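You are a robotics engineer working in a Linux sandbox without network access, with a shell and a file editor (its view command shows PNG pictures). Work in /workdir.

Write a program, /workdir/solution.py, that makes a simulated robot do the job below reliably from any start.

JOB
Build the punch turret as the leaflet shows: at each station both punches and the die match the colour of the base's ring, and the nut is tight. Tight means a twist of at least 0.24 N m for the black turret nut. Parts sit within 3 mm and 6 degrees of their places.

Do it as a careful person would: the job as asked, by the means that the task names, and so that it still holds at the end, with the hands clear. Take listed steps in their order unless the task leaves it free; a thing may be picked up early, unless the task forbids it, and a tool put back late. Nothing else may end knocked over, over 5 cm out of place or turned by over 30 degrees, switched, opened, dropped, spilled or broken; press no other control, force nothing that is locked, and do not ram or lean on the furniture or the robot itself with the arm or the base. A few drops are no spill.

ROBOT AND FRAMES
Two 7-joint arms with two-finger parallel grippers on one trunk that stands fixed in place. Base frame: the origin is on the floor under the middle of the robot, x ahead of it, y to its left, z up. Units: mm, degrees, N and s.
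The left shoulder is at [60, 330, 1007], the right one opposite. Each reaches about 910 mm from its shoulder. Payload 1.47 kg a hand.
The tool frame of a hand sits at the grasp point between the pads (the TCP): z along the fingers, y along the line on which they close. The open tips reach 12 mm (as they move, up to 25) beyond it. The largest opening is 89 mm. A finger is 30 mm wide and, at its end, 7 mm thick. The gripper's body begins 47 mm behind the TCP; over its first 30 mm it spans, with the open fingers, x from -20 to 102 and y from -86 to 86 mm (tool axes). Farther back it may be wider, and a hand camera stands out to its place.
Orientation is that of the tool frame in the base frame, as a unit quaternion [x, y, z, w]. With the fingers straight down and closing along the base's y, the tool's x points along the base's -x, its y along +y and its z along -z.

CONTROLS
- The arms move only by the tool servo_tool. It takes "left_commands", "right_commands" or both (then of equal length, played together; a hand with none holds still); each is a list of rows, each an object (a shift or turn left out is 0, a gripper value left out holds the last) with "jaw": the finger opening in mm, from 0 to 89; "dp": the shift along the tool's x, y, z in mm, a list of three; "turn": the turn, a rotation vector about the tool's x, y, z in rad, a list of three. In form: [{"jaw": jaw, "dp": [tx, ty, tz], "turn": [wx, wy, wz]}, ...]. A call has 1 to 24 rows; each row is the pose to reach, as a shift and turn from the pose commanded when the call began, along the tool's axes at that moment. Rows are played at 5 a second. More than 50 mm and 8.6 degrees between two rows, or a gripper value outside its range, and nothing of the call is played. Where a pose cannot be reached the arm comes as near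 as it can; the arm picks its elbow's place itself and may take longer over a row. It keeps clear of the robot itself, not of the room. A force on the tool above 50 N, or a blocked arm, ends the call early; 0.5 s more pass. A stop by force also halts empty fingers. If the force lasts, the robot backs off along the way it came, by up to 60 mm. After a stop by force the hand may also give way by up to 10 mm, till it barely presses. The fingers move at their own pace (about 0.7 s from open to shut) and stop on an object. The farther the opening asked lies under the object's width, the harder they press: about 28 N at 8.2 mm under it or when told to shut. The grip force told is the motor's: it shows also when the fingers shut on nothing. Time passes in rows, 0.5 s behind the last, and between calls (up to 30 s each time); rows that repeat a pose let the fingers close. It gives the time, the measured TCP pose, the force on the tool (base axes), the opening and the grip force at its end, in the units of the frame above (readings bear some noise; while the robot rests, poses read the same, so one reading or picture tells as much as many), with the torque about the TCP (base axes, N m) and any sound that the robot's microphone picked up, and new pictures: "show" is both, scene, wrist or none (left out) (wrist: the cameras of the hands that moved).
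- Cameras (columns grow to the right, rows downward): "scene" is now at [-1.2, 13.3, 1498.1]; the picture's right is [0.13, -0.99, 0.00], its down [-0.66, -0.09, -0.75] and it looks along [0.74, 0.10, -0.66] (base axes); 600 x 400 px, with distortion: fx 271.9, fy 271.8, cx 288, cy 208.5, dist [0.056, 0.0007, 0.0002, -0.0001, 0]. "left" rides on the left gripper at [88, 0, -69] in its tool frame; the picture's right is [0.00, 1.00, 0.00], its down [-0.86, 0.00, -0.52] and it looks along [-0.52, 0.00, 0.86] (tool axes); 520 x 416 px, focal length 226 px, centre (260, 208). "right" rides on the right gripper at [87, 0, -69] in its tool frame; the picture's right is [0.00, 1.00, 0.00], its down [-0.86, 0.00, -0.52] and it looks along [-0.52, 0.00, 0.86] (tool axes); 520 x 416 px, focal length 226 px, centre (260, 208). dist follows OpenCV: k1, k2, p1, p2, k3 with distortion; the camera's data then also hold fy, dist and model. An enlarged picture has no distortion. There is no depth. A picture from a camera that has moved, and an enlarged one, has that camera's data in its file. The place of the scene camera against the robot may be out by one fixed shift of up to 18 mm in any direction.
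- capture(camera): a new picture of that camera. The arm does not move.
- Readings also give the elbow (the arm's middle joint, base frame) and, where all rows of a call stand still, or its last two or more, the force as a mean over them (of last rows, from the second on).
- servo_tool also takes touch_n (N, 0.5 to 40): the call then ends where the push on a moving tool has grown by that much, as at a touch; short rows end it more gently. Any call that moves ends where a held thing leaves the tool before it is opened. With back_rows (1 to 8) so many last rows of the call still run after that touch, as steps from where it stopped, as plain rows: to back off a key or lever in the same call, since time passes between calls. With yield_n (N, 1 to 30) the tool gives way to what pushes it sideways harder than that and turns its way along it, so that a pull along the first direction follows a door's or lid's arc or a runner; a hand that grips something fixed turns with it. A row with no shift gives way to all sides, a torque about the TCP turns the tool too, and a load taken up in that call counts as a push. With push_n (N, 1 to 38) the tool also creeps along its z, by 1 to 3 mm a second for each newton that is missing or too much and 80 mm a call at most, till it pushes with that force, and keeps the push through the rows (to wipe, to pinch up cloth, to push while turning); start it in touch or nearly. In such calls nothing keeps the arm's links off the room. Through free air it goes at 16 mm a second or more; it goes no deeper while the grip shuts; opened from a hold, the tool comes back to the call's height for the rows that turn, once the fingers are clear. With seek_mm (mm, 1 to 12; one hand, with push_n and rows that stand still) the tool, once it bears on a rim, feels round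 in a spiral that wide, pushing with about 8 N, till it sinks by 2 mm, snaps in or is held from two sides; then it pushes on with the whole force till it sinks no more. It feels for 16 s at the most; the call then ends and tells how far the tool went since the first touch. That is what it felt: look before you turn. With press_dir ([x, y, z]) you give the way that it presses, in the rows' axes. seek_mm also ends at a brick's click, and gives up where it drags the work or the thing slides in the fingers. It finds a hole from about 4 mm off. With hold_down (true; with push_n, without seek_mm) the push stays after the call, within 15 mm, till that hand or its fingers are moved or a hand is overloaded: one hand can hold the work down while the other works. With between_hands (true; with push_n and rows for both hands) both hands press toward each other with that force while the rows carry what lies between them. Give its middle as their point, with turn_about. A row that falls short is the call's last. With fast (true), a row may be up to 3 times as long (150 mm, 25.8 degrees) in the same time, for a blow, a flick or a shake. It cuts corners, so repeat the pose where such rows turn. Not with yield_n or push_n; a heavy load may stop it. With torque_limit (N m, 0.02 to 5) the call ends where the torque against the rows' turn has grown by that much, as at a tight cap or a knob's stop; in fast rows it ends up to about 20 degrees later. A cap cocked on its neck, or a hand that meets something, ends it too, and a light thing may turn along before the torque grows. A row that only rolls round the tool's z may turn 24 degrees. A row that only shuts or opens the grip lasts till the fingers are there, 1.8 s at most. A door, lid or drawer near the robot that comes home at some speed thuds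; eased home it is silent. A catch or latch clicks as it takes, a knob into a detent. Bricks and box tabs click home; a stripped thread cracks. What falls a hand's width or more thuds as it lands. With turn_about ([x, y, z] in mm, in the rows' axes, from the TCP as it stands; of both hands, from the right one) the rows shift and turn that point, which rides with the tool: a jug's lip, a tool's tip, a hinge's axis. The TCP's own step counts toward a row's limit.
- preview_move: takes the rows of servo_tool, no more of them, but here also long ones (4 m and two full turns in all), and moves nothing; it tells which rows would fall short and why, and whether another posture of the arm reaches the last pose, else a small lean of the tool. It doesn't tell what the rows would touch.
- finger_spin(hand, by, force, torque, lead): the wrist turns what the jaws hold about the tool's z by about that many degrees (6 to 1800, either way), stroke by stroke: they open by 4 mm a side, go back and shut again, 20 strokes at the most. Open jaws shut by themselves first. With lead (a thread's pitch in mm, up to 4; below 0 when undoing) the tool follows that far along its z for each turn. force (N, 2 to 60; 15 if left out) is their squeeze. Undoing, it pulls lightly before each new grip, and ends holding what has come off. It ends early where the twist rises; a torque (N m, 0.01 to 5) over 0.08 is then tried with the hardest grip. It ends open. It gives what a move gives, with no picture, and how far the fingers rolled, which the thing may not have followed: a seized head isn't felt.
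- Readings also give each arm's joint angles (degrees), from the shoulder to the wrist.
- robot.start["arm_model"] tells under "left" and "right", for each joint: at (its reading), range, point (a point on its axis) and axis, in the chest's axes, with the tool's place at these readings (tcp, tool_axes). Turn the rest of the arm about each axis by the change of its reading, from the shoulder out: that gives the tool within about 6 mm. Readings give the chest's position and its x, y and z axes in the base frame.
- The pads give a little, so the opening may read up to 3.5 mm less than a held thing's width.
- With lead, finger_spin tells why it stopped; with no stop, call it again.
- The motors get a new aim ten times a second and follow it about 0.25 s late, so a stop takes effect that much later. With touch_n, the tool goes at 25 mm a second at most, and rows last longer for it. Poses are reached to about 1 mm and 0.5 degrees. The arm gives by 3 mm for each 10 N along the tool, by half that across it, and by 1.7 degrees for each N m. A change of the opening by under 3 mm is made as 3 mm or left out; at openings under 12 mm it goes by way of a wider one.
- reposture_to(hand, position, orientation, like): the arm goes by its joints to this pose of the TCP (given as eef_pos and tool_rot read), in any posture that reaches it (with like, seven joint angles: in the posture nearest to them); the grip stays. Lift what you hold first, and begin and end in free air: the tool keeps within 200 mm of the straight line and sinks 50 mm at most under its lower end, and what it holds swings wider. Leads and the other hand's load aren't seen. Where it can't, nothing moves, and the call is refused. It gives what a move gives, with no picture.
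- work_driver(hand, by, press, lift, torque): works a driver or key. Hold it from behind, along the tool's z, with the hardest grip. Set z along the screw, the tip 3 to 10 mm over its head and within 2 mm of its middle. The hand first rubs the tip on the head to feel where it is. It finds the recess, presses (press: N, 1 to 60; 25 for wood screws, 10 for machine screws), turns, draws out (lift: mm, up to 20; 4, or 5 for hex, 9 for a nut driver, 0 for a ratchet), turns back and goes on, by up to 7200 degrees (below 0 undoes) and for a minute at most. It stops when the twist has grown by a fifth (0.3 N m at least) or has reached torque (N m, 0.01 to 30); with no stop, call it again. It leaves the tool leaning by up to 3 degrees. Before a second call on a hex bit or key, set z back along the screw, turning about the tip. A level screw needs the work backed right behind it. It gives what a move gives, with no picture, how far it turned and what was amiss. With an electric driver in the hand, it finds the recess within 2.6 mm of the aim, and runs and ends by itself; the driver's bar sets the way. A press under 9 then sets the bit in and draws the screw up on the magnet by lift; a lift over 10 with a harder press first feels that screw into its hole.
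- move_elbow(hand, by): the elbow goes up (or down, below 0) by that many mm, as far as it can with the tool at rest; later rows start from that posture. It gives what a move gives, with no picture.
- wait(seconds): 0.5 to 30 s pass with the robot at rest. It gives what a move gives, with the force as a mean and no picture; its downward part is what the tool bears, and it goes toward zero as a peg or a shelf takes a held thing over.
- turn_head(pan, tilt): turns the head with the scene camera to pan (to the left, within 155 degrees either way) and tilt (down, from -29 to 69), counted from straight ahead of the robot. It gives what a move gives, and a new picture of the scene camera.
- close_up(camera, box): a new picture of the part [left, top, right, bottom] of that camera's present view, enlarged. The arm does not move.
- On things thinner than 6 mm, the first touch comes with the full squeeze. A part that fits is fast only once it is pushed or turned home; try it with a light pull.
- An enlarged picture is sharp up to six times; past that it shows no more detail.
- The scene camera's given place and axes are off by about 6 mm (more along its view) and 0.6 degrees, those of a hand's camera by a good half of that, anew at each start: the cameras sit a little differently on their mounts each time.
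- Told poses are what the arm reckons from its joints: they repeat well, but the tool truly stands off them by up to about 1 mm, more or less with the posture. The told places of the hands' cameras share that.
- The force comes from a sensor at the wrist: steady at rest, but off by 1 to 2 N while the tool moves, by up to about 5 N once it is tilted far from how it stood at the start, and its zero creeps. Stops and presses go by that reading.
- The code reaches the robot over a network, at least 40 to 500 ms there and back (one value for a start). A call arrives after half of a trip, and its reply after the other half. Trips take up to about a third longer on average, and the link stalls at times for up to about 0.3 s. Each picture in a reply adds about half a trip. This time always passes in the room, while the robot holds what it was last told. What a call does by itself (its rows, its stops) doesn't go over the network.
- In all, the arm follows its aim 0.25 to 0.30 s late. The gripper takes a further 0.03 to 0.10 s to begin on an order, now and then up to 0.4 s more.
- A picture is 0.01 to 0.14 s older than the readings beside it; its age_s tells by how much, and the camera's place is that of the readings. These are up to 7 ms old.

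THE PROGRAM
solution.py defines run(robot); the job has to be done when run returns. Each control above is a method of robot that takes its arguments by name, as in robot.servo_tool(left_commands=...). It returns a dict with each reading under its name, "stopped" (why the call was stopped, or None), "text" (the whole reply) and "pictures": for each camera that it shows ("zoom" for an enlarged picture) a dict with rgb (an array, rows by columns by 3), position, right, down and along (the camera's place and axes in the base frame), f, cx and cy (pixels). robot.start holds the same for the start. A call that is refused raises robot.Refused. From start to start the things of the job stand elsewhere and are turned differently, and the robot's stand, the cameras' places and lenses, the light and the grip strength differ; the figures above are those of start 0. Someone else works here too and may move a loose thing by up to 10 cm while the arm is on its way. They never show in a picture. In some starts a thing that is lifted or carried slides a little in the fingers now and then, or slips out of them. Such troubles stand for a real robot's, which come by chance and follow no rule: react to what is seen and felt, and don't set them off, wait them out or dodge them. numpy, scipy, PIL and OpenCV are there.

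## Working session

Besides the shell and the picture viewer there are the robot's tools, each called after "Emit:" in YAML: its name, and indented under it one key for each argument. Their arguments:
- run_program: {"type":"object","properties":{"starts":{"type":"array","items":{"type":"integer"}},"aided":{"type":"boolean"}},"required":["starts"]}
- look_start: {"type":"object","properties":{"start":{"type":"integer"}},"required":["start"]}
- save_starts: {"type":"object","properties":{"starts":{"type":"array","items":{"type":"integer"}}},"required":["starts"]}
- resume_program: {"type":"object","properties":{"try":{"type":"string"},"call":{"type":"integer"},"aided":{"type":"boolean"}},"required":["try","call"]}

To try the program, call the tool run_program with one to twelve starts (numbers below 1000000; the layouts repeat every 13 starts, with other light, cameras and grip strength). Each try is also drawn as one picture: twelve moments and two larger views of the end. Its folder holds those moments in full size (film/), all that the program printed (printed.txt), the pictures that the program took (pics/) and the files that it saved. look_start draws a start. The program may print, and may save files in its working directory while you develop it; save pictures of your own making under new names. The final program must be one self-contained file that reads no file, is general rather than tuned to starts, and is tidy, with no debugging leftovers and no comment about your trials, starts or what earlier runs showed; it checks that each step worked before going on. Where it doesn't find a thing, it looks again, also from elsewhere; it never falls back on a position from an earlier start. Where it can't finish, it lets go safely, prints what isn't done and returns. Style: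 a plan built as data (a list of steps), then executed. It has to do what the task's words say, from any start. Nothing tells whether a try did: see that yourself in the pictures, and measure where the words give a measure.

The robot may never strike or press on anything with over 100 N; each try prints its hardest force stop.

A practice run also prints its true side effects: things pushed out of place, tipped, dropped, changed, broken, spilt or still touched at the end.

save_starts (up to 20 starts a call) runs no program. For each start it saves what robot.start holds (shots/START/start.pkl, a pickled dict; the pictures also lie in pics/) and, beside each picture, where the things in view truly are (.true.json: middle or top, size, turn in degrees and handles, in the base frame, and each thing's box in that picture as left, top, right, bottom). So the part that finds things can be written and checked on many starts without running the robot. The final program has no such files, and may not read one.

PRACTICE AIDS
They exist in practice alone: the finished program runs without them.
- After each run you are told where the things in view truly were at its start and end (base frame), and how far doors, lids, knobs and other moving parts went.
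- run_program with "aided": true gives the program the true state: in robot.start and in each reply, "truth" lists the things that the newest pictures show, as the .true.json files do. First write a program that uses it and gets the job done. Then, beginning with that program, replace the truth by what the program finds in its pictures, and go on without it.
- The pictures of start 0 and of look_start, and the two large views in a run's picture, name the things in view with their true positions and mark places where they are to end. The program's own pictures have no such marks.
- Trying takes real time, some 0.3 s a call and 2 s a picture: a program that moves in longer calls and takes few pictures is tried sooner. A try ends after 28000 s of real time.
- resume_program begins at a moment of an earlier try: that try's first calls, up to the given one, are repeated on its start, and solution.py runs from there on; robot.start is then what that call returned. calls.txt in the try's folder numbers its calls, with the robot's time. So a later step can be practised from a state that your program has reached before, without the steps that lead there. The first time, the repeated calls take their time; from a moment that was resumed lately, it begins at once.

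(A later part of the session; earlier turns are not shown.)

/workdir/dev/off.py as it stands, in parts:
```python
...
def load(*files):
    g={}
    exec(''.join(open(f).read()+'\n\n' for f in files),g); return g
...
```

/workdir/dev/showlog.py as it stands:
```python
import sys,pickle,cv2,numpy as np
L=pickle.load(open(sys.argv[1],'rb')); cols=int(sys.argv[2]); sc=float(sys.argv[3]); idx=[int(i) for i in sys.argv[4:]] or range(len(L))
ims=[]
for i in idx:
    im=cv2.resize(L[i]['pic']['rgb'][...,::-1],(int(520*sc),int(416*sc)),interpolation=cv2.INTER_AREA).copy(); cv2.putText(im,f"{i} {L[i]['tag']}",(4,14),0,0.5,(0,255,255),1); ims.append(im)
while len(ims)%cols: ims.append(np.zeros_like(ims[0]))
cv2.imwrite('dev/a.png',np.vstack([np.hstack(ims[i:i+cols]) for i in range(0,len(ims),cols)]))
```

View /workdir/dev/a.png

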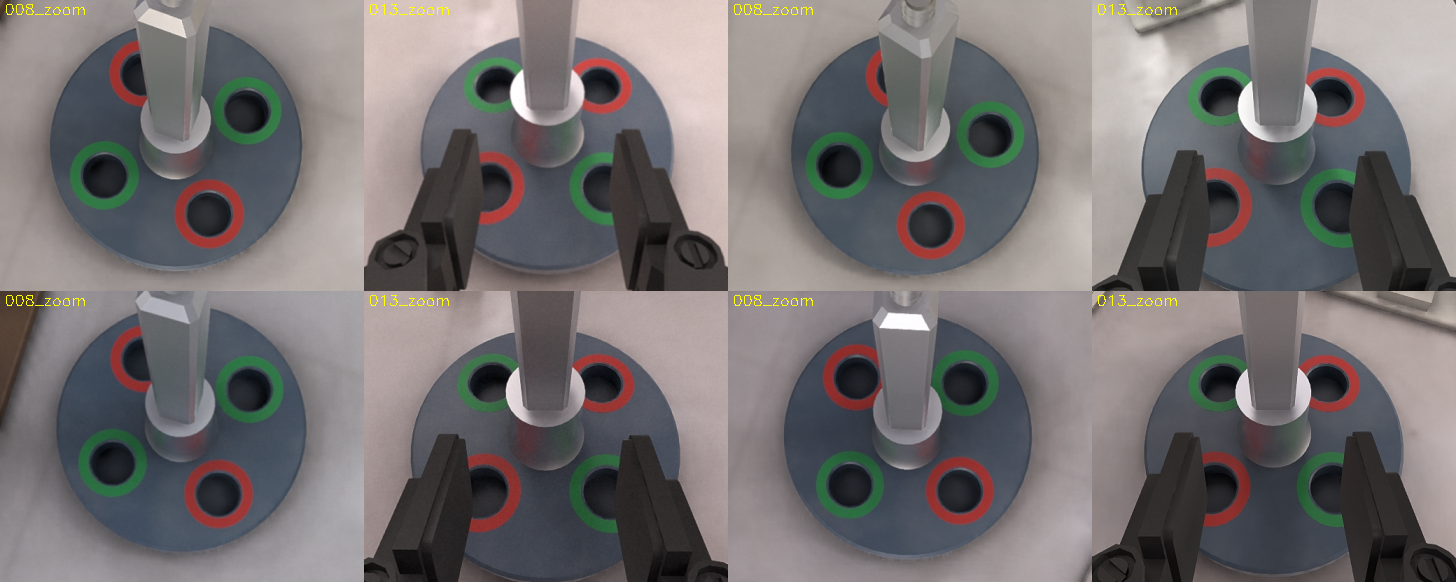

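Emit:
run_program:
  starts: [0,1,2,3]
  aided: true

```text
start 0: the program ran to its end; ended at 713 s after 505 calls; force stops 0; side effects: none; picture: runs/017_start0/film.png
truly, at the start (base frame, mm): turret base middle [602.0, 111.0, 998.0], turned -90.0 degrees; silver die table middle [546.0, 345.0, 924.0], turned -96.0 degrees; blue punch guide middle [715.0, 328.0, 918.0], turned -96.0 degrees; brass turret spacer middle [845.0, 275.0, 921.0], turned -96.0 degrees; green lower punch middle [596.0, -91.0, 943.0], turned -98.0 degrees; green die middle [522.0, -80.0, 909.0], turned -98.0 degrees; green upper punch middle [680.0, -103.0, 945.0], turned -98.0 degrees; red lower punch middle [578.0, -213.0, 943.0], turned -98.0 degrees; red die middle [504.0, -202.0, 909.0], turned -98.0 degrees; red upper punch middle [662.0, -225.0, 945.0], turned -98.0 degrees; green lower punch middle [587.0, -152.0, 943.0], turned -98.0 degrees; green die middle [513.0, -141.0, 909.0], turned -98.0 degrees; green upper punch middle [671.0, -164.0, 945.0], turned -98.0 degrees; red lower punch middle [569.0, -275.0, 943.0], turned -98.0 degrees; red die middle [495.0, -264.0, 909.0], turned -98.0 degrees; red upper punch middle [654.0, -287.0, 945.0], turned -98.0 degrees
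truly, at the end (base frame, mm): turret base middle [563.0, 110.0, 998.0], turned -93.0 degrees; silver die table middle [563.0, 110.0, 993.0], turned -2.0 degrees; blue punch guide middle [563.0, 110.0, 1078.0], turned -96.0 degrees; brass turret spacer middle [563.0, 110.0, 1039.0], turned -122.0 degrees; green lower punch middle [531.0, 144.0, 949.0], turned -148.0 degrees; green die middle [531.0, 144.0, 992.0], turned -71.0 degrees; green upper punch middle [534.0, 146.0, 1050.0], turned -141.0 degrees; red lower punch middle [598.0, 142.0, 949.0], turned -164.0 degrees; red die middle [597.0, 141.0, 992.0], turned 140.0 degrees; red upper punch middle [526.0, 80.0, 1050.0], turned -68.0 degrees; green lower punch middle [595.0, 76.0, 949.0], turned 12.0 degrees; green die middle [501.0, -117.0, 909.0], turned -101.0 degrees; green upper punch middle [593.0, 73.0, 1045.0], turned -76.0 degrees; red lower punch middle [528.0, 78.0, 949.0], turned -140.0 degrees; red die middle [528.0, 78.0, 992.0], turned -168.0 degrees; red upper punch middle [601.0, 139.0, 1050.0], turned -131.0 degrees
 in row 15 (right hand): the force on the tool change []
   open [ 597.5   62.1 1120.7] [ 20  27  -1  75  62  77 -96] F [0.  0.1 0. ] T [-0.01  0.    0.  ] w 33.2  []
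   truth ([593.0, 73.0, 1045.0], [998.0, 1093.0], 0, -76.0) [594.4  75.1 890. ]
green upper punch right 1 tilt 60 pick [ 0.2 20.  33.8] [ 21.  14.  -1. 128.   0. -21.   0.] place [  3.6 -20.   10.7] [ 66.  28.  -3.  75. -60.  78.  98.]
   at [ 666.8 -107.8 1002.9] [ 18  14   2 128   1 -22  -1] F [0.1 0.2 0. ] T [-0.01  0.   -0.01] w 41.2  []
   grip [ 666.7 -107.8 1003.1] [ 18  14   2 128   1 -22  -1] F [0.1 0.3 0.2] T [-0.01  0.01 -0.01] w 24.8  []
   lifted [ 666.8 -107.8 1068.4] [ 18   6   2 125   1 -11  -1] F [ 0.3  0.4 -1.8] T [-0.04  0.06 -0.03] w 24.8  []
   staged [ 488.8  182.7 1217.6] [ 75  40 -15  42 -50  90  80] F [ 0.7  0.  -2.2] T [-0.01  0.03 -0.03] w 24.8  []
   hover [ 518.1  149.9 1190.3] [ 74  30 -15  61 -52  81  86] F [ 0.4  0.5 -1.6] T [-0.01  0.08 -0.06] w 24.8  []
   down 128.5 of 115 [ 518.8  150.9 1123.6] [ 74  28 -15  73 -54  75  94] F [ 4.   4.2 -3.5] T [ 0.2  -0.07  0.07] w 24.8 stopped in row 19 (right hand): the force on the tool change []
   down 119.3 of 115 [ 518.8  150.7 1114.4] [ 74  28 -15  75 -55  74  96] F [3.9 4.5 0.5] T [ 0.11 -0.07  0.05] w 24.8  []
   open [ 518.9  150.8 1114.5] [ 74  29 -15  75 -55  74  96] F [0.4 0.2 0.2] T [ 0.    0.04 -0.03] w 33.2  []
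   truth ([534.0, 146.0, 1050.0], [1003.0, 1098.0], 1, -141.0) [531.6 144.9 890. ]
red upper punch right 2 tilt 60 pick [ 0.1 10.  39. ] [  9.   6.   1. 138.  -0. -24.   0.] place [ 1.4 40.  18.7] [ 36.  -4.   2. 129. -18.  -5.  18.]
   at [ 648.1 -227.2 1003.1] [  8   6   1 138   0 -24   0] F [0.4 0.2 0.4] T [-0.03  0.08 -0.01] w 41.2  []
   grip [ 648.2 -227.4 1003.1] [  8   6   1 138   0 -24   0] F [ 0.5 -0.1  0.5] T [-0.01  0.05  0.01] w 24.8  []
   lifted [ 648.3 -227.7 1067.7] [  9  -2   0 135  -4 -13   3] F [ 0.4  0.1 -1.6] T [-0.02  0.1   0.  ] w 24.8  []
   staged [ 484.5   39.1 1216.6] [ 41 -18   0 125  -4  13   4] F [ 0.3  0.2 -1.4] T [-0.07  0.08  0.01] w 24.8  []
   hover [ 517.1   70.1 1189.8] [ 39  -8   2 121  -6   8   6] F [ 0.5  0.3 -1.8] T [-0.04  0.06  0.02] w 24.8  []
   down 115.1 of 115 [ 516.    70.9 1110.2] [ 32  -4   7 129 -15  -5  14] F [-2.5  1.5 -0.5] T [-0.03  0.14  0.05] w 24.8  []
   open [ 517.4   70.  1110.8] [ 33  -4   6 129 -13  -5  13] F [0.4 0.3 0.1] T [-0.03  0.04  0.02] w 33.2  []
   truth ([526.0, 80.0, 1050.0], [1002.0, 1098.0], 2, -68.0) [528.1  78.6 890. ]

start 1: the program ran to its end; ended at 724 s after 523 calls; force stops 0; side effects: none; picture: runs/017_start1/film.png
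truly, at the start (base frame, mm): turret base middle [584.0, 91.0, 998.0], turned -103.0 degrees; silver die table middle [544.0, 332.0, 924.0], turned -87.0 degrees; blue punch guide middle [714.0, 342.0, 918.0], turned -87.0 degrees; brass turret spacer middle [851.0, 310.0, 921.0], turned -87.0 degrees; green lower punch middle [554.0, -94.0, 943.0], turned -78.0 degrees; green die middle [481.0, -110.0, 909.0], turned -78.0 degrees; green upper punch middle [637.0, -76.0, 945.0], turned -78.0 degrees; red lower punch middle [580.0, -215.0, 943.0], turned -78.0 degrees; red die middle [506.0, -231.0, 909.0], turned -78.0 degrees; red upper punch middle [663.0, -198.0, 945.0], turned -78.0 degrees; green lower punch middle [567.0, -155.0, 943.0], turned -78.0 degrees; green die middle [494.0, -170.0, 909.0], turned -78.0 degrees; green upper punch middle [650.0, -137.0, 945.0], turned -78.0 degrees; red lower punch middle [593.0, -276.0, 943.0], turned -78.0 degrees; red die middle [519.0, -292.0, 909.0], turned -78.0 degrees; red upper punch middle [676.0, -258.0, 945.0], turned -78.0 degrees
truly, at the end (base frame, mm): turret base middle [561.0, 93.0, 998.0], turned -94.0 degrees; silver die table middle [561.0, 93.0, 993.0], turned -94.0 degrees; blue punch guide middle [561.0, 93.0, 1078.0], turned -97.0 degrees; brass turret spacer middle [561.0, 93.0, 1039.0], turned -131.0 degrees; green lower punch middle [530.0, 129.0, 949.0], turned -134.0 degrees; green die middle [530.0, 129.0, 992.0], turned -116.0 degrees; green upper punch middle [534.0, 130.0, 1050.0], turned -120.0 degrees; red lower punch middle [596.0, 124.0, 949.0], turned -148.0 degrees; red die middle [597.0, 124.0, 992.0], turned -145.0 degrees; red upper punch middle [524.0, 65.0, 1050.0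], turned -47.0 degrees; green lower punch middle [592.0, 57.0, 949.0], turned -34.0 degrees; green die middle [592.0, 58.0, 992.0], turned 104.0 degrees; green upper punch middle [589.0, 55.0, 1051.0], turned 6.0 degrees; red lower punch middle [526.0, 62.0, 949.0], turned -118.0 degrees; red die middle [526.0, 62.0, 992.0], turned -141.0 degrees; red upper punch middle [599.0, 122.0, 1050.0], turned -118.0 degrees
d): the force on the tool changed []
   open [ 596.2   44.3 1111.8] [ 11  29   9  72  56  80 -98] F [ 0.3 -0.4  0.8] T [-0.07 -0.01  0.03] w 33.1  []
   truth ([589.0, 55.0, 1051.0], [1002.0, 1099.0], 3, 6.0) [591.8  57.5 890. ]
green upper punch right 1 tilt 60 pick [ 0.4 20.  39. ] [ 28.  10.   2. 133.  21. -24. -15.] place [  2.7 -20.   10.9] [ 72.  25. -12.  80. -57.  74.  98.]
   at [ 624.1  -80.9 1002.9] [ 21  10   9 133  24 -24 -19] F [-0.2 -0.9 -1. ] T [ 0.12 -0.14  0.11] w 41.2  []
   grip [ 624.   -80.8 1003. ] [ 21  10   9 133  24 -24 -18] F [-0.3 -0.9 -0.8] T [ 0.14 -0.13  0.12] w 24.8  []
   lifted [ 624.4  -80.5 1067.2] [ 50   5 -15 121  72 -13 -63] F [ 0.5 -0.9 -3.1] T [ 0.1  -0.1   0.12] w 24.8  []
   staged [ 487.7  167.1 1216.6] [ 75  34 -13  52 -52  88  82] F [ 0.1 -1.  -3.2] T [ 0.03 -0.12  0.1 ] w 24.8  []
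   hover [ 517.4  133.6 1190. ] [ 73  26 -14  67 -54  80  87] F [ 0.5 -1.2 -3.1] T [ 0.05 -0.09  0.13] w 24.8  []
   down 135.8 of 115 [ 517.9  133.9 1130.8] [ 73  24 -14  78 -56  74  95] F [ 2.6  1.4 -3.2] T [ 0.22 -0.21  0.19] w 24.8 stopped in row 17 (right hand): the force on the tool change []
   down 117.9 of 115 [ 518.6  134.4 1112.9] [ 73  25 -14  80 -57  73  97] F [ 5.4  3.4 -0.3] T [ 0.17 -0.31  0.2 ] w 24.8  []
   open [ 518.8  134.4 1113.2] [ 73  25 -14  80 -56  73  97] F [ 0.2 -1.  -1.5] T [ 0.01 -0.18  0.11] w 33.1  []
   truth ([534.0, 130.0, 1050.0], [1002.0, 1099.0], 2, -120.0) [530.2 128.5 890. ]
red upper punch right 2 tilt 60 pick [ 0.4 10.  39. ] [ 19.   7.  -3. 137.  12. -24.  -7.] place [ 1.1 40.  20.3] [ 39.  -6.   1. 132.   0.  -6.   0.]
   at [ 649.2 -200.  1002. ] [  6   7  12 136  17 -24 -13] F [-0.3 -1.2 -1.3] T [ 0.12 -0.17  0.15] w 41.2  []
   grip [ 649.1 -200.2 1002.7] [  6   7  12 136  17 -24 -14] F [-0.4 -1.1 -1. ] T [ 0.13 -0.12  0.15] w 24.8  []
   lifted [ 649.4 -200.2 1067.3] [ 13   0   9 130  46 -13 -39] F [-0.2 -1.3 -4.1] T [ 0.13 -0.23  0.14] w 24.8  []
   staged [ 481.3   23.7 1216.2] [ 39 -20   1 127   2  13  -1] F [-0.4 -1.  -2.9] T [ 0.14 -0.1   0.08] w 24.8  []
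   hover [ 515.    53.2 1190.2] [ 38 -11   2 123   1   8  -1] F [-0.5 -0.8 -2.8] T [ 0.12 -0.1   0.04] w 24.8  []
   down 115.6 of 115 [ 514.    54.6 1110.3] [ 39  -6   1 132   2  -5  -2] F [-1.5  2.6 -1.5] T [ 0.21 -0.06  0.11] w 24.8  []
   open [ 515.3   52.4 1109.5] [ 41  -6   0 132   3  -6  -3] F [-0.4 -0.7 -0.4] T [ 0.09 -0.07  0.03] w 33.1  []
   truth ([524.0, 65.0, 1050.0], [1002.0, 1099.0], 3, -47.0) [525.5  62.2 890. ]

start 2: the program ran to its end; ended at 155 s after 123 calls; force stops 0; side effects: tt lower3 is still touched; picture: runs/017_start2/film.png
truly, at the start (base frame, mm): turret base middle [585.0, 110.0, 998.0], turned -87.0 degrees; silver die table middle [513.0, 306.0, 924.0], turned -87.0 degrees; blue punch guide middle [683.0, 315.0, 918.0], turned -87.0 degrees; brass turret spacer middle [820.0, 281.0, 921.0], turned -87.0 degrees; green lower punch middle [588.0, -76.0, 943.0], turned -88.0 degrees; green die middle [513.0, -79.0, 909.0], turned -88.0 degrees; green upper punch middle [673.0, -72.0, 945.0], turned -88.0 degrees; red lower punch middle [593.0, -200.0, 943.0], turned -88.0 degrees; red die middle [518.0, -202.0, 909.0], turned -88.0 degrees; red upper punch middle [678.0, -196.0, 945.0], turned -88.0 degrees; green lower punch middle [591.0, -138.0, 943.0], turned -88.0 degrees; green die middle [516.0, -140.0, 909.0], turned -88.0 degrees; green upper punch middle [676.0, -134.0, 945.0], turned -88.0 degrees; red lower punch middle [596.0, -261.0, 943.0], turned -88.0 degrees; red die middle [521.0, -264.0, 909.0], turned -88.0 degrees; red upper punch middle [681.0, -258.0, 945.0], turned -88.0 degrees
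truly, at the end (base frame, mm): turret base middle [495.0, 67.0, 998.0], turned -86.0 degrees; silver die table middle [513.0, 306.0, 924.0], turned -87.0 degrees; blue punch guide middle [683.0, 315.0, 918.0], turned -87.0 degrees; brass turret spacer middle [820.0, 281.0, 921.0], turned -87.0 degrees; green lower punch middle [465.0, 31.0, 949.0], turned -68.0 degrees; green die middle [514.0, -79.0, 909.0], turned -88.0 degrees; green upper punch middle [673.0, -72.0, 945.0], turned -88.0 degrees; red lower punch middle [593.0, -200.0, 943.0], turned -88.0 degrees; red die middle [518.0, -202.0, 909.0], turned -88.0 degrees; red upper punch middle [678.0, -196.0, 945.0], turned -88.0 degrees; green lower punch middle [531.0, 36.0, 949.0], turned 5.0 degrees; green die middle [516.0, -141.0, 909.0], turned -88.0 degrees; green upper punch middle [676.0, -134.0, 945.0], turned -88.0 degrees; red lower punch middle [134.0, 136.0, 76.0], turned -130.0 degrees; red die middle [521.0, -264.0, 909.0], turned -88.0 degrees; red upper punch middle [681.0, -258.0, 945.0], turned -88.0 degrees
  60   73 -125] F [ 0.5 -0.3  0.8] T [-0.07  0.05  0.07] w 35.2  []
   grip [ 593.5 -275.3  960.4] [ -28   18   14  110   60   73 -125] F [ 0.2 -0.1  1.3] T [-0.09  0.04  0.07] w 18.8  []
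   lifted [ 593.7 -276.1 1004.7] [ -28   15   14  108   59   77 -120] F [ 0.6 -0.3 -1.1] T [-0.07  0.06  0.08] w 18.8  []
   staged [ 413.8  133.8 1010. ] [ 76  28  -3  88 -56  87 118] F [ 0.1 -0.4 -1.3] T [0.07 0.08 0.03] w 18.8  []
SLID red lower punch tool [ 1.1 -0.6  5.1] base [ 4.6 -1.9 -1.6] tilt 0 99.6 18.8
   hover [448.  105.  984.6] [ 72  26  -5  94 -58  81 120] F [ 0.7 -0.6  6.7] T [-0.14 -0.17 -0.04] w 18.8  []
SLID red lower punch tool [0.2 1.  4.9] base [ 3.3 -3.1 -2.3] tilt 0 108.2 18.8
   down 31.7 of 11 [447.5 105.7 984.1] [ 72  26  -5  94 -58  81 120] F [0.2 0.4 0.2] T [0.06 0.06 0.  ] w 18.8 stopped in row 3 (right hand): the force on the tool changed []
   down 31.7 of 11 [447.7 104.5 984.1] [ 72  26  -5  94 -58  81 120] F [0.5 0.4 0.3] T [0.03 0.03 0.01] w 18.8 stopped in row 3 (right hand): the force on the tool changed []
   open [447.8 103.5 984.3] [ 72  26  -4  94 -58  81 119] F [ 0.1 -0.3  0.3] T [0.04 0.04 0.02] w 27.2  []
   truth ([133.0, 136.0, 76.0], [45.0, 107.0], 64, -130.0) [459.5  97.8 890. ]
green lower punch right 2 tilt 60 pick [ 0.1 30.  30.3] [ 19.   9.   2. 144. -15. -34.   7.] place [ 1.  50.  17.8] [ 32.   3.  -1. 151. -30. -36.  15.]
   at [576.3 -83.3 959.9] [ 16   9   4 144 -14 -33   7] F [ 0.6 -0.2  0.4] T [-0.01  0.09  0.06] w 35.2  []
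   grip [575.4 -81.5 960.5] [ 16   9   4 144 -15 -33   7] F [-0.9  2.   0.8] T [0.1  0.12 0.09] w 18.8  []
   lifted [ 576.1  -83.4 1005.5] [ 14   2   5 142 -23 -25  15] F [ 0.5 -0.1 -1. ] T [-0.04  0.13  0.04] w 18.8  []
   staged [ 424.4  -11.9 1011. ] [ 26 -12  -3 155 -51 -30  33] F [ 0.3 -0.2 -0.8] T [-0.08  0.14  0.08] w 18.8  []
   hover [454.6  22.  983.2] [ 27   0   2 150 -36 -33  20] F [ 1.2 -0.3 -0.8] T [-0.09  0.18  0.15] w 18.8  []
   down 26.6 of 11 [453.9  21.4 979.1] [ 27   0   3 150 -34 -33  19] F [ 0.5 -0.3 -1.2] T [-0.04  0.08  0.07] w 18.8 stopped in row 4 (right hand): the force on the tool changed []
   down 13.9 of 11 [453.6  22.2 966.3] [ 27   3   3 151 -30 -36  15] F [-0.1 -1.6  3.4] T [-0.07  0.11  0.12] w 18.8  []
   open [453.5  22.2 966.3] [ 27   3   3 151 -30 -36  15] F [ 0.7 -0.4  0.9] T [-0.05  0.12  0.11] w 26.4  []
   truth ([465.0, 31.0, 949.0], [904.0, 994.0], 0, -68.0) [464.2  31.5 890. ]
FAILED ValueError('min() iterable argument is empty') [554, 487, 501]

start 3: the program ran to its end; ended at 181 s after 122 calls; force stops 0; side effects: tt lower1 is still touched; picture: runs/017_start3/film.png
truly, at the start (base frame, mm): turret base middle [645.0, 85.0, 998.0], turned -73.0 degrees; silver die table middle [549.0, 346.0, 924.0], turned -95.0 degrees; blue punch guide middle [718.0, 331.0, 918.0], turned -95.0 degrees; brass turret spacer middle [849.0, 279.0, 921.0], turned -95.0 degrees; green lower punch middle [581.0, -88.0, 943.0], turned -95.0 degrees; green die middle [506.0, -81.0, 909.0], turned -95.0 degrees; green upper punch middle [666.0, -96.0, 945.0], turned -95.0 degrees; red lower punch middle [569.0, -211.0, 943.0], turned -95.0 degrees; red die middle [495.0, -204.0, 909.0], turned -95.0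 degrees; red upper punch middle [654.0, -219.0, 945.0], turned -95.0 degrees; green lower punch middle [575.0, -150.0, 943.0], turned -95.0 degrees; green die middle [501.0, -143.0, 909.0], turned -95.0 degrees; green upper punch middle [660.0, -158.0, 945.0], turned -95.0 degrees; red lower punch middle [564.0, -273.0, 943.0], turned -95.0 degrees; red die middle [489.0, -266.0, 909.0], turned -95.0 degrees; red upper punch middle [648.0, -281.0, 945.0], turned -95.0 degrees
truly, at the end (base frame, mm): turret base middle [601.0, 82.0, 998.0], turned -93.0 degrees; silver die table middle [549.0, 346.0, 924.0], turned -95.0 degrees; blue punch guide middle [718.0, 331.0, 918.0], turned -95.0 degrees; brass turret spacer middle [849.0, 279.0, 921.0], turned -95.0 degrees; green lower punch middle [570.0, 117.0, 949.0], turned -145.0 degrees; green die middle [506.0, -81.0, 909.0], turned -95.0 degrees; green upper punch middle [666.0, -96.0, 945.0], turned -95.0 degrees; red lower punch middle [569.0, -211.0, 988.0], turned -95.0 degrees; red die middle [495.0, -204.0, 909.0], turned -95.0 degrees; red upper punch middle [654.0, -219.0, 945.0], turned -95.0 degrees; green lower punch middle [632.0, 47.0, 949.0], turned -11.0 degrees; green die middle [501.0, -143.0, 909.0], turned -95.0 degrees; green upper punch middle [660.0, -158.0, 945.0], turned -95.0 degrees; red lower punch middle [567.0, 51.0, 949.0], turned -135.0 degrees; red die middle [489.0, -266.0, 909.0], turned -95.0 degrees; red upper punch middle [648.0, -281.0, 945.0], turned -95.0 degrees
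 0.13  0.02] w 35.2  []
   grip [568.2 -92.5 959.6] [ 33   8  -2 146  16 -34  -7] F [0.2 0.5 0.2] T [0.   0.11 0.06] w 18.8  []
   lifted [ 568.1  -92.8 1005.1] [ 35   0  -2 144  25 -26 -16] F [ 0.3  0.4 -1.8] T [-0.04  0.08 -0.01] w 18.8  []
   staged [ 528.   157.8 1011.3] [ 66  42  -3  66 -58  83 107] F [ 0.5  0.5 -1.9] T [-0.06  0.04 -0.06] w 18.8  []
   hover [558.  123.9 983. ] [ 62  39  -4  75 -60  76 110] F [ 0.   0.3 -1.7] T [-0.02  0.02  0.01] w 18.8  []
   down 14.0 of 11 [558.  124.  965.6] [ 62  40  -4  76 -60  75 112] F [-1.  -0.4  3.7] T [-0.12  0.11 -0.07] w 18.8  []
   open [558.1 124.  965.6] [ 62  40  -4  76 -60  75 112] F [0.5 0.3 0.3] T [-0.01  0.09 -0.04] w 27.2  []
   truth ([570.0, 117.0, 949.0], [904.0, 994.0], 0, -145.0) [569.6 116.9 890. ]
red lower punch right 2 tilt 60 pick [ 0.5 80.  23.7] [ -26.   13.    9.  117.   60.   76. -128.] place [ 0.8 40.  17.5] [ 34.  15.  -1. 134. -12. -29.   7.]
   at [ 562.  -286.2  959.5] [ -32   13   15  117   59   74 -127] F [ 0.2 -0.1  0.2] T [-0.03  0.09  0.08] w 35.2  []
   grip [ 562.  -286.1  959.6] [ -32   13   15  117   59   74 -127] F [ 0.2 -0.1  0.4] T [-0.01  0.06  0.08] w 18.8  []
   lifted [ 562.6 -285.2 1004.9] [ -32   10   15  114   59   78 -122] F [-0.1 -0.1 -1.7] T [-0.04  0.06  0.03] w 18.8  []
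   staged [ 522.5   12.1 1008.8] [ 24   2   8 142 -18 -24  12] F [ 0.6  0.2 -1.3] T [-0.08  0.18  0.07] w 18.8  []
   hover [556.   42.1 983. ] [ 28  12   7 134  -9 -26   4] F [ 0.   0.1 -1.8] T [-0.03  0.07  0.02] w 18.8  []
   down 14.2 of 11 [556.6  42.2 965.7] [ 29  15   6 134  -7 -29   2] F [-0.5 -0.5  3.3] T [-0.07  0.18  0.06] w 18.8  []
   open [556.6  42.1 965.6] [ 29  15   6 134  -7 -29   2] F [0.6 0.2 0.2] T [-0.04  0.13  0.06] w 27.2  []
   truth ([567.0, 51.0, 949.0], [904.0, 994.0], 0, -135.0) [566.1  50.6 890. ]
red lower punch left 0 tilt 60 pick [  0.6 -50.   33.4] [ 42.  32.   2. 108. -15. -20.  10.] place [   3.7 -115.    11.8] [  -5.   49.    9.   61.   47.   98. -118.]
   at [ 560.  -200.4  959.8] [ 42  32   2 108 -15 -20  10] F [0.1 0.1 0.3] T [ 0.03  0.05 -0.02] w 34.8  []
   grip [ 560.1 -200.4  959.9] [ 42  32   2 108 -15 -20  10] F [-0.1  0.   0.2] T [0.01 0.   0.  ] w 18.8  []
   lifted [ 559.8 -200.2 1005.3] [ 38  27   6 107 -17 -14  11] F [ 0.   0.  -1.7] T [ 0.    0.02 -0.02] w 18.8  []
SETBACK the left arm cannot reach [ 675.  156. 1010.] [ 559.8 -200.2 1005.3] 18.8 179.8
FAILED Setback('the left arm cannot reach [ 675.  156. 1010.]') [554, 487, 522, 375]
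```

```bash
cd /workdir; for s in 0 1 2 3; do echo == $s; grep -h 'SLID\|MOVED\|DROPPED\|SETBACK\|FAILED\|rolled' runs/017_start$s/printed.txt | cut -c1-230; done; grep -h -A12 'green die right 3' runs/017_start0/printed.txt | cut -c1-170; sed -n 1,12p runs/017_start2/printed.txt | cut -c1-170
```

```text
== 0
SLID green die tool [-149.  -136.7   -5.3] base [-101.4 -120.7 -126.6] tilt 0 214.6 0.0
SLID green die tool [-147.1 -119.7  -54.9] base [ -71.3 -154.3 -100.3] tilt 0 217.0 0.0
SLID guide tool [ 0.2 -0.7  0.7] base [ 0.8  0.4 -0.4] tilt 2 367.5 34.9
SLID guide tool [ 0.7 -0.3  0.3] base [0.8 0.  0.3] tilt 2 371.8 34.9
, tilt: [7.5, 41.6] fingers rolled: 1060.0 strokes: 7
, tilt: [7.5, 41.6] fingers rolled: 720.0 strokes: 7
, tilt: [7.5, 41.6] fingers rolled: 323.0 strokes: 4 stopped: the twist at the wrist rose to the torque asked for
SLID red upper punch tool [-1.9 -1.1  1.2] base [-1.   0.7 -2.3] tilt 0 602.8 24.4
== 1
SLID red die tool [-0.8  1.3  2. ] base [ 1.8 -0.1 -1.7] tilt 2 281.6 29.2
SLID red die tool [-0.4  0.1  2. ] base [ 1.2  0.9 -1.3] tilt 2 285.1 29.2
, tilt: [3.0, 41.0] fingers rolled: 1060.0 strokes: 7
, tilt: [3.0, 41.0] fingers rolled: 900.0 strokes: 7
, tilt: [3.0, 41.0] fingers rolled: 195.0 strokes: 4 stopped: the twist at the wrist rose to the torque asked for
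== 2
SLID green lower punch tool [-0.2 -0.8 -2.7] base [-0.8 -2.4  1.2] tilt 1 61.1 18.8
SLID green lower punch tool [-1.1  0.2 -3.1] base [ 0.2 -3.2  0.6] tilt 1 69.7 18.8
SLID red lower punch tool [ 1.1 -0.6  5.1] base [ 4.6 -1.9 -1.6] tilt 0 99.6 18.8
SLID red lower punch tool [0.2 1.  4.9] base [ 3.3 -3.1 -2.3] tilt 0 108.2 18.8
FAILED ValueError('min() iterable argument is empty') [554, 487, 501]
== 3
SETBACK the left arm cannot reach [ 675.  156. 1010.] [ 559.8 -200.2 1005.3] 18.8 179.8
FAILED Setback('the left arm cannot reach [ 675.  156. 1010.]') [554, 487, 522, 375]
green die right 3 tilt 60 pick [  3.8 -10.    9.8] [ 54.  15.  -1. 141.  79. -52. -28.] place [  2.4 110.   13. ] [  16.   37.    4.   73.   59.   81. -108.]
   at [ 499.1 -138.7  930.8] [ 96  20 -44 142  82 -40 -24] F [0.1 0.4 0. ] T [-0.03  0.   -0.05] w 45.1  []
   grip [ 499.1 -138.8  930.6] [ 96  20 -44 142  82 -40 -24] F [0.4 0.4 0.3] T [-0.03  0.03 -0.04] w 29.2  []
   lifted [ 499.5 -138.4  976. ] [ 97  12 -45 138  91 -44 -40] F [ 0.2  0.6 -0.1] T [-0.04  0.   -0.08] w 0.0 stopped in row 4 (right hand): the held thing left the tool;
   staged [ 628.4   27.5 1057.2] [  11   42    5   60   56   88 -103] F [ 0.4  0.  -0.6] T [0.06 0.06 0.06] w 0.0  []
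SLID green die tool [-149.  -136.7   -5.3] base [-101.4 -120.7 -126.6] tilt 0 214.6 0.0
   hover [ 598.3   61.1 1030.8] [  14   37    6   72   58   80 -106] F [ 0.2  0.  -0.1] T [0.01 0.01 0.02] w 0.0  []
SLID green die tool [-147.1 -119.7  -54.9] base [ -71.3 -154.3 -100.3] tilt 0 217.0 0.0
   down 98.7 of 99.5 [ 598.3   61.  1021.2] [  14   37    6   73   58   80 -107] F [ 0.1 -0.2 -0.4] T [0.06 0.02 0.01] w 0.0  []
   open [ 598.3   60.9 1021.2] [  14   37    6   73   58   80 -107] F [ 0.2  0.  -0.3] T [0.04 0.03 0.02] w 36.8  []
   truth ([514.0, -140.0, 909.0], [898.0, 920.0], 0, -100.0) [593.4  74.1 890. ]
green die right 1 tilt 60 pick [  0.8 -50.   20.4] [ 57.  22.  -6. 109. -58.  78. 130.] place [  2.3 -25.   12.7] [ 67.  34.  -5.  77. -60.  77. 108.]
   at [513.  -69.1 931.1] [ 62  22 -11 109 -57  76 129] F [0.1 0.8 0.2] T [-0.06 -0.02 -0.04] w 44.7  []
['green', 'red', 'green', 'green']
   post [584.4 118.7 998.5] [  -9   14   13  111   64   67 -117] F [0.5 0.1 0. ] T [ 0.    0.05 -0.1 ] w 0.0  []
   pull [ 584.5  118.8 1000.5] [  -9   14   13  110   64   67 -117] F [0.4 0.  0. ] T [-0.01  0.04 -0.1 ] w 0.0  []
   pull [ 584.4  118.7 1003.8] [  -9   13   13  110   64   68 -117] F [0.3 0.1 0.1] T [-0.01  0.03 -0.08] w 0.0  []
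   pull [ 584.5  118.7 1006.1] [  -9   13   13  110   64   68 -116] F [0.4 0.2 0.2] T [ 0.02  0.04 -0.11] w 0.0  []
   pull [ 584.6  118.6 1009.2] [  -9   13   13  110   64   68 -116] F [0.4 0.2 0.1] T [-0.01  0.04 -0.1 ] w 0.0  []
   pull [ 584.3  118.7 1012.3] [  -9   13   13  110   64   68 -116] F [0.4 0.  0. ] T [ 0.    0.03 -0.1 ] w 0.0  []
   pull [ 584.2  118.7 1014.4] [  -9   13   13  110   64   68 -115] F [ 0.5  0.2 -0.1] T [-0.02  0.05 -0.11] w 0.0  []
   slid [ 560.6  119.1 1014.5] [ -10   12   13  110   61   74 -118] F [ 0.4 -0.2 -0.1] T [ 0.01  0.03 -0.1 ] w 0.0  []
   eased [559.9 118.8 998.8] [ -10   13   13  111   62   73 -120] F [0.4 0.3 0.3] T [ 0.01  0.03 -0.08] w 0.0  []
{'name': 'turret base', 'centre': [495.0, 67.0, 998.0], 'size': [152.0, 152.0, 216.0], 'yaw': -86.0, 'tilt': 0, 'foot_top_z': [890.0, 1106.0]} [560. 110. 890.]
green lower punch right 3 tilt 60 pick [ 1.  0. 20.] [ 45.  13.  -5. 137.  61. -39. -30.] place [ 7.5 90.   4.9] [  29.   14.   -9.  116.   78.   58. -120.]
```

```bash
cd /workdir && cat > dev/t3.py <<'EOF'
import pickle,sys
for f in sys.argv[1:]:
    L=pickle.load(open(f+'/log.pkl','rb')); print(f)
    on=False
    for i,e in enumerate(L):
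        k=e['parts'][e['idx']][0] if e['idx'] is not None else None
        if k=='guide': on=True
        if on and e['tag'] in('done','nut','hover') :
            print(i,k,e['tag'],e['tool'][0].round(1),[(t['name'][-9:],t['yaw'],t['foot_top_z'][0]) for t in e['truth'] if any(n in t['name'] for n in('base','table','guide','nut','spacer'))])
EOF
python3 dev/t3.py runs/017_start0 runs/017_start1 | cut -c1-220
```

```text
runs/017_start0
87 guide hover [ 555.4  111.7 1158.7] [('rret base', -93.0, 890.0), ('die table', -3.0, 969.0), ('nch guide', -95.0, 1107.0), ('et spacer', -121.0, 1018.0)]
88 guide done [ 506.2  131.6 1146.9] [('rret base', -93.0, 890.0), ('die table', -3.0, 969.0), ('nch guide', -95.0, 1060.0), ('et spacer', -121.0, 1018.0)]
95 nut hover [ 555.3  112.2 1138.2] [('rret base', -93.0, 890.0), ('die table', -3.0, 969.0), ('nch guide', -95.0, 1060.0), ('et spacer', -121.0, 1018.0)]
96 nut done [ 507.8  134.  1171.3] [('rret base', -93.0, 890.0), ('die table', -3.0, 969.0), ('nch guide', -95.0, 1060.0), ('et spacer', -121.0, 1018.0)]
97 None nut [ 512.   131.6 1138.4] [('rret base', -93.0, 890.0), ('die table', -3.0, 969.0), ('nch guide', -95.0, 1060.0), ('et spacer', -121.0, 1018.0)]
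98 None nut [ 562.6  110.3 1124.2] [('rret base', -93.0, 890.0), ('die table', -3.0, 969.0), ('nch guide', -95.0, 1060.0), ('et spacer', -121.0, 1018.0)]
99 None nut [ 562.7  109.  1121. ] [('rret base', -93.0, 890.0), ('die table', -3.0, 969.0), ('nch guide', -96.0, 1060.0), ('et spacer', -122.0, 1018.0)]
100 None nut [ 561.9  108.7 1121.2] [('rret base', -93.0, 890.0), ('die table', -3.0, 969.0), ('nch guide', -97.0, 1060.0), ('et spacer', -123.0, 1018.0)]
101 None nut [ 562.6  109.6 1121.1] [('rret base', -93.0, 890.0), ('die table', -3.0, 969.0), ('nch guide', -97.0, 1060.0), ('et spacer', -123.0, 1018.0)]
108 upper punch hover [ 593.1  137.5 1191.4] [('rret base', -93.0, 890.0), ('die table', -2.0, 969.0), ('nch guide', -96.0, 1060.0), ('et spacer', -122.0, 1018.0)]
109 upper punch done [ 552.7  104.  1156.8] [('rret base', -93.0, 890.0), ('die table', -2.0, 969.0), ('nch guide', -96.0, 1060.0), ('et spacer', -122.0, 1018.0)]
116 upper punch hover [ 597.1   62.7 1189.5] [('rret base', -93.0, 890.0), ('die table', -2.0, 969.0), ('nch guide', -96.0, 1060.0), ('et spacer', -122.0, 1018.0)]
117 upper punch done [ 605.3   11.  1156. ] [('rret base', -93.0, 890.0), ('die table', -2.0, 969.0), ('nch guide', -96.0, 1060.0), ('et spacer', -122.0, 1018.0)]
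124 upper punch hover [ 518.1  149.9 1190.3] [('rret base', -93.0, 890.0), ('die table', -2.0, 969.0), ('nch guide', -96.0, 1060.0), ('et spacer', -122.0, 1018.0)]
125 upper punch done [ 468.9  167.  1149.7] [('rret base', -93.0, 890.0), ('die table', -2.0, 969.0), ('nch guide', -96.0, 1060.0), ('et spacer', -122.0, 1018.0)]
132 upper punch hover [ 517.1   70.1 1189.8] [('rret base', -93.0, 890.0), ('die table', -2.0, 969.0), ('nch guide', -96.0, 1060.0), ('et spacer', -122.0, 1018.0)]
133 upper punch done [ 477.9   35.8 1146.9] [('rret base', -93.0, 890.0), ('die table', -2.0, 969.0), ('nch guide', -96.0, 1060.0), ('et spacer', -122.0, 1018.0)]
runs/017_start1
87 guide hover [ 555.5   96.7 1158.9] [('rret base', -94.0, 890.0), ('die table', -94.0, 969.0), ('nch guide', -97.0, 1107.0), ('et spacer', -131.0, 1018.0)]
88 guide done [ 509.2  120.8 1173.2] [('rret base', -94.0, 890.0), ('die table', -94.0, 969.0), ('nch guide', -95.0, 1060.0), ('et spacer', -131.0, 1018.0)]
95 nut hover [ 554.8   96.1 1138.6] [('rret base', -94.0, 890.0), ('die table', -94.0, 969.0), ('nch guide', -95.0, 1060.0), ('et spacer', -131.0, 1018.0)]
96 nut done [ 507.8  118.7 1167.7] [('rret base', -94.0, 890.0), ('die table', -94.0, 969.0), ('nch guide', -95.0, 1060.0), ('et spacer', -131.0, 1018.0)]
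97 None nut [ 511.7  116.6 1138.4] [('rret base', -94.0, 890.0), ('die table', -94.0, 969.0), ('nch guide', -95.0, 1060.0), ('et spacer', -131.0, 1018.0)]
98 None nut [ 560.7   93.2 1124.1] [('rret base', -94.0, 890.0), ('die table', -94.0, 969.0), ('nch guide', -95.0, 1060.0), ('et spacer', -131.0, 1018.0)]
99 None nut [ 561.4   92.8 1121.2] [('rret base', -94.0, 890.0), ('die table', -94.0, 969.0), ('nch guide', -95.0, 1060.0), ('et spacer', -131.0, 1018.0)]
100 None nut [ 561.6   92.9 1121.2] [('rret base', -94.0, 890.0), ('die table', -94.0, 969.0), ('nch guide', -98.0, 1060.0), ('et spacer', -131.0, 1018.0)]
101 None nut [ 560.9   93.3 1121.3] [('rret base', -94.0, 890.0), ('die table', -94.0, 969.0), ('nch guide', -98.0, 1060.0), ('et spacer', -131.0, 1018.0)]
108 upper punch hover [ 591.6  119.7 1191.5] [('rret base', -94.0, 890.0), ('die table', -94.0, 969.0), ('nch guide', -98.0, 1060.0), ('et spacer', -131.0, 1018.0)]
109 upper punch done [ 551.4   86.  1157. ] [('rret base', -94.0, 890.0), ('die table', -94.0, 969.0), ('nch guide', -97.0, 1060.0), ('et spacer', -131.0, 1018.0)]
116 upper punch hover [ 596.    44.2 1190.7] [('rret base', -94.0, 890.0), ('die table', -94.0, 969.0), ('nch guide', -97.0, 1060.0), ('et spacer', -131.0, 1018.0)]
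117 upper punch done [ 608.    -6.2 1148.9] [('rret base', -94.0, 890.0), ('die table', -94.0, 969.0), ('nch guide', -97.0, 1060.0), ('et spacer', -131.0, 1018.0)]
124 upper punch hover [ 517.4  133.6 1190. ] [('rret base', -94.0, 890.0), ('die table', -94.0, 969.0), ('nch guide', -97.0, 1060.0), ('et spacer', -131.0, 1018.0)]
125 upper punch done [ 468.9  151.2 1146.9] [('rret base', -94.0, 890.0), ('die table', -94.0, 969.0), ('nch guide', -97.0, 1060.0), ('et spacer', -131.0, 1018.0)]
132 upper punch hover [ 515.    53.2 1190.2] [('rret base', -94.0, 890.0), ('die table', -94.0, 969.0), ('nch guide', -97.0, 1060.0), ('et spacer', -131.0, 1018.0)]
133 upper punch done [ 474.4   19.2 1146. ] [('rret base', -94.0, 890.0), ('die table', -94.0, 969.0), ('nch guide', -97.0, 1060.0), ('et spacer', -131.0, 1018.0)]
```

```bash
cd /workdir && python3 - <<'EOF'
import pickle
L=pickle.load(open('runs/017_start1/log.pkl','rb'))
print([(i,e['parts'][e['idx']][0][:9] if e['idx'] is not None else '',e['tag']) for i,e in enumerate(L) if e['tag'] in('pick','nut','base')])
EOF
python3 dev/showlog.py runs/017_start1/log.pkl 4 0.7 1 2 4 5 6 7 8 32 33 34 35 36 37 39 40 41
```

```text
[(0, 'base', 'base'), (1, 'lower pun', 'pick'), (9, 'lower pun', 'pick'), (17, 'lower pun', 'pick'), (25, 'lower pun', 'pick'), (33, 'die table', 'pick'), (41, 'die', 'pick'), (49, 'die', 'pick'), (57, 'die', 'pick'), (65, 'die', 'pick'), (73, 'spacer', 'pick'), (81, 'guide', 'pick'), (89, 'nut', 'pick'), (97, '', 'nut'), (98, '', 'nut'), (99, '', 'nut'), (100, '', 'nut'), (101, '', 'nut'), (102, 'upper pun', 'pick'), (110, 'upper pun', 'pick'), (118, 'upper pun', 'pick'), (126, 'upper pun', 'pick')]
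```

View /workdir/dev/a.png

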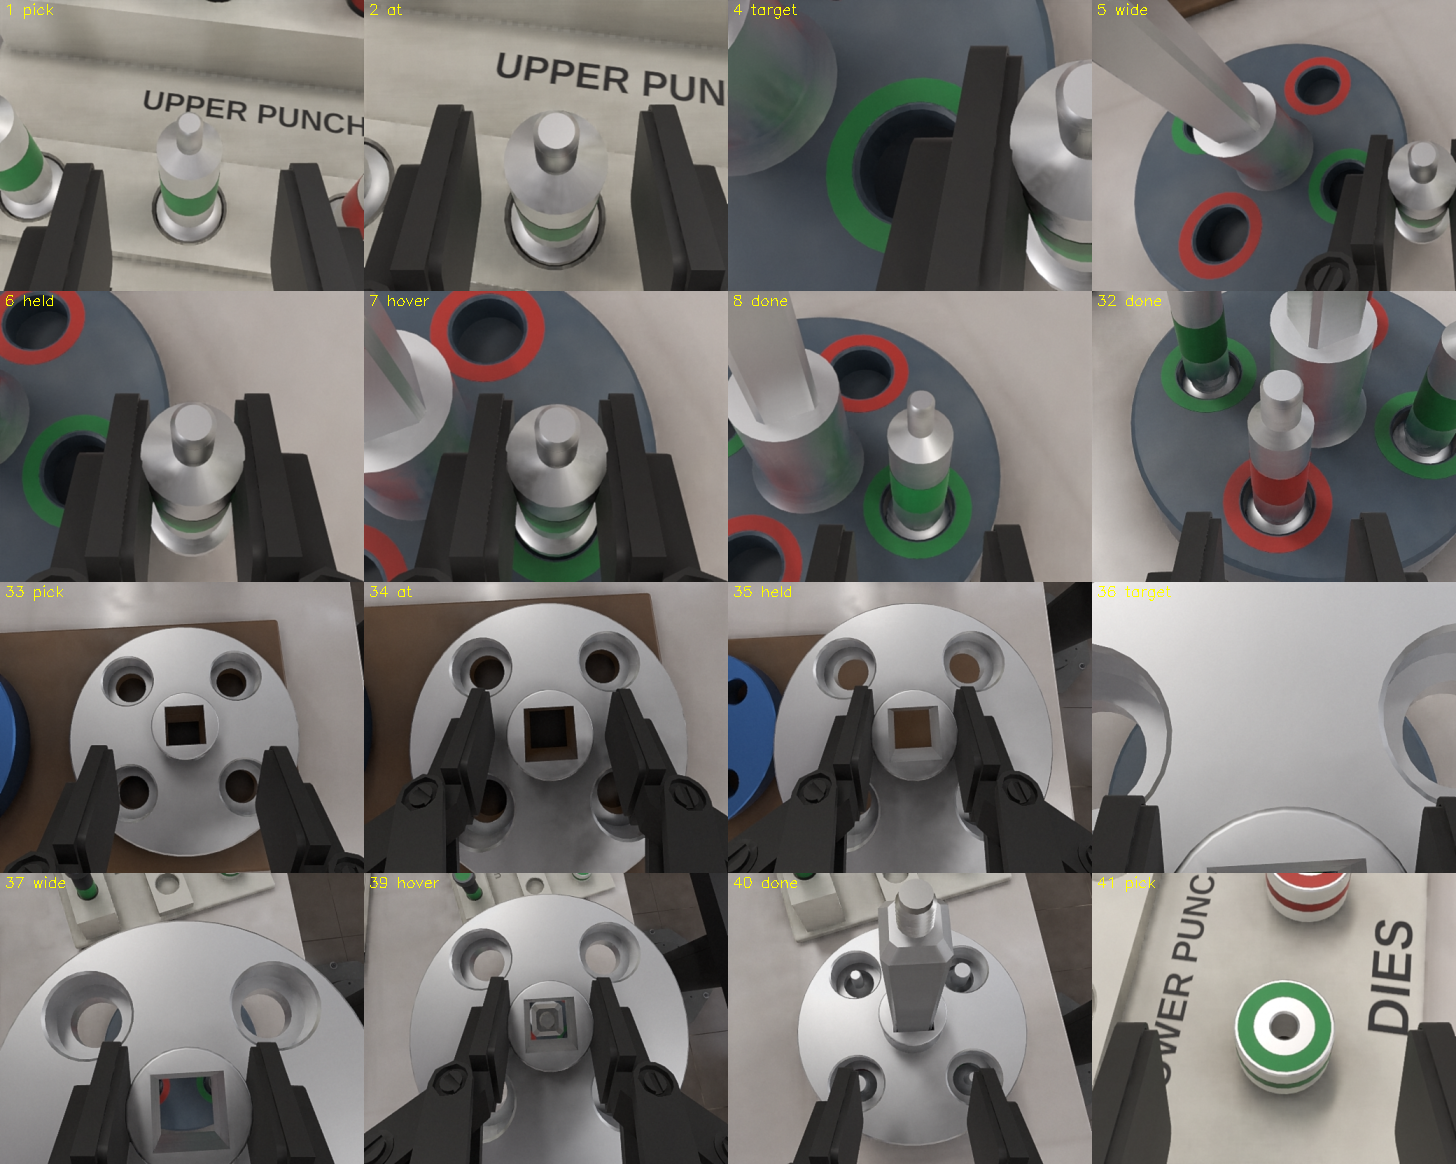

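```bash
cd /workdir && python3 dev/showlog.py runs/017_start1/log.pkl 4 0.7 73 77 79 80 81 85 88 89 95 96 101 102 106 108 109 133
```

```text
(no output)
```

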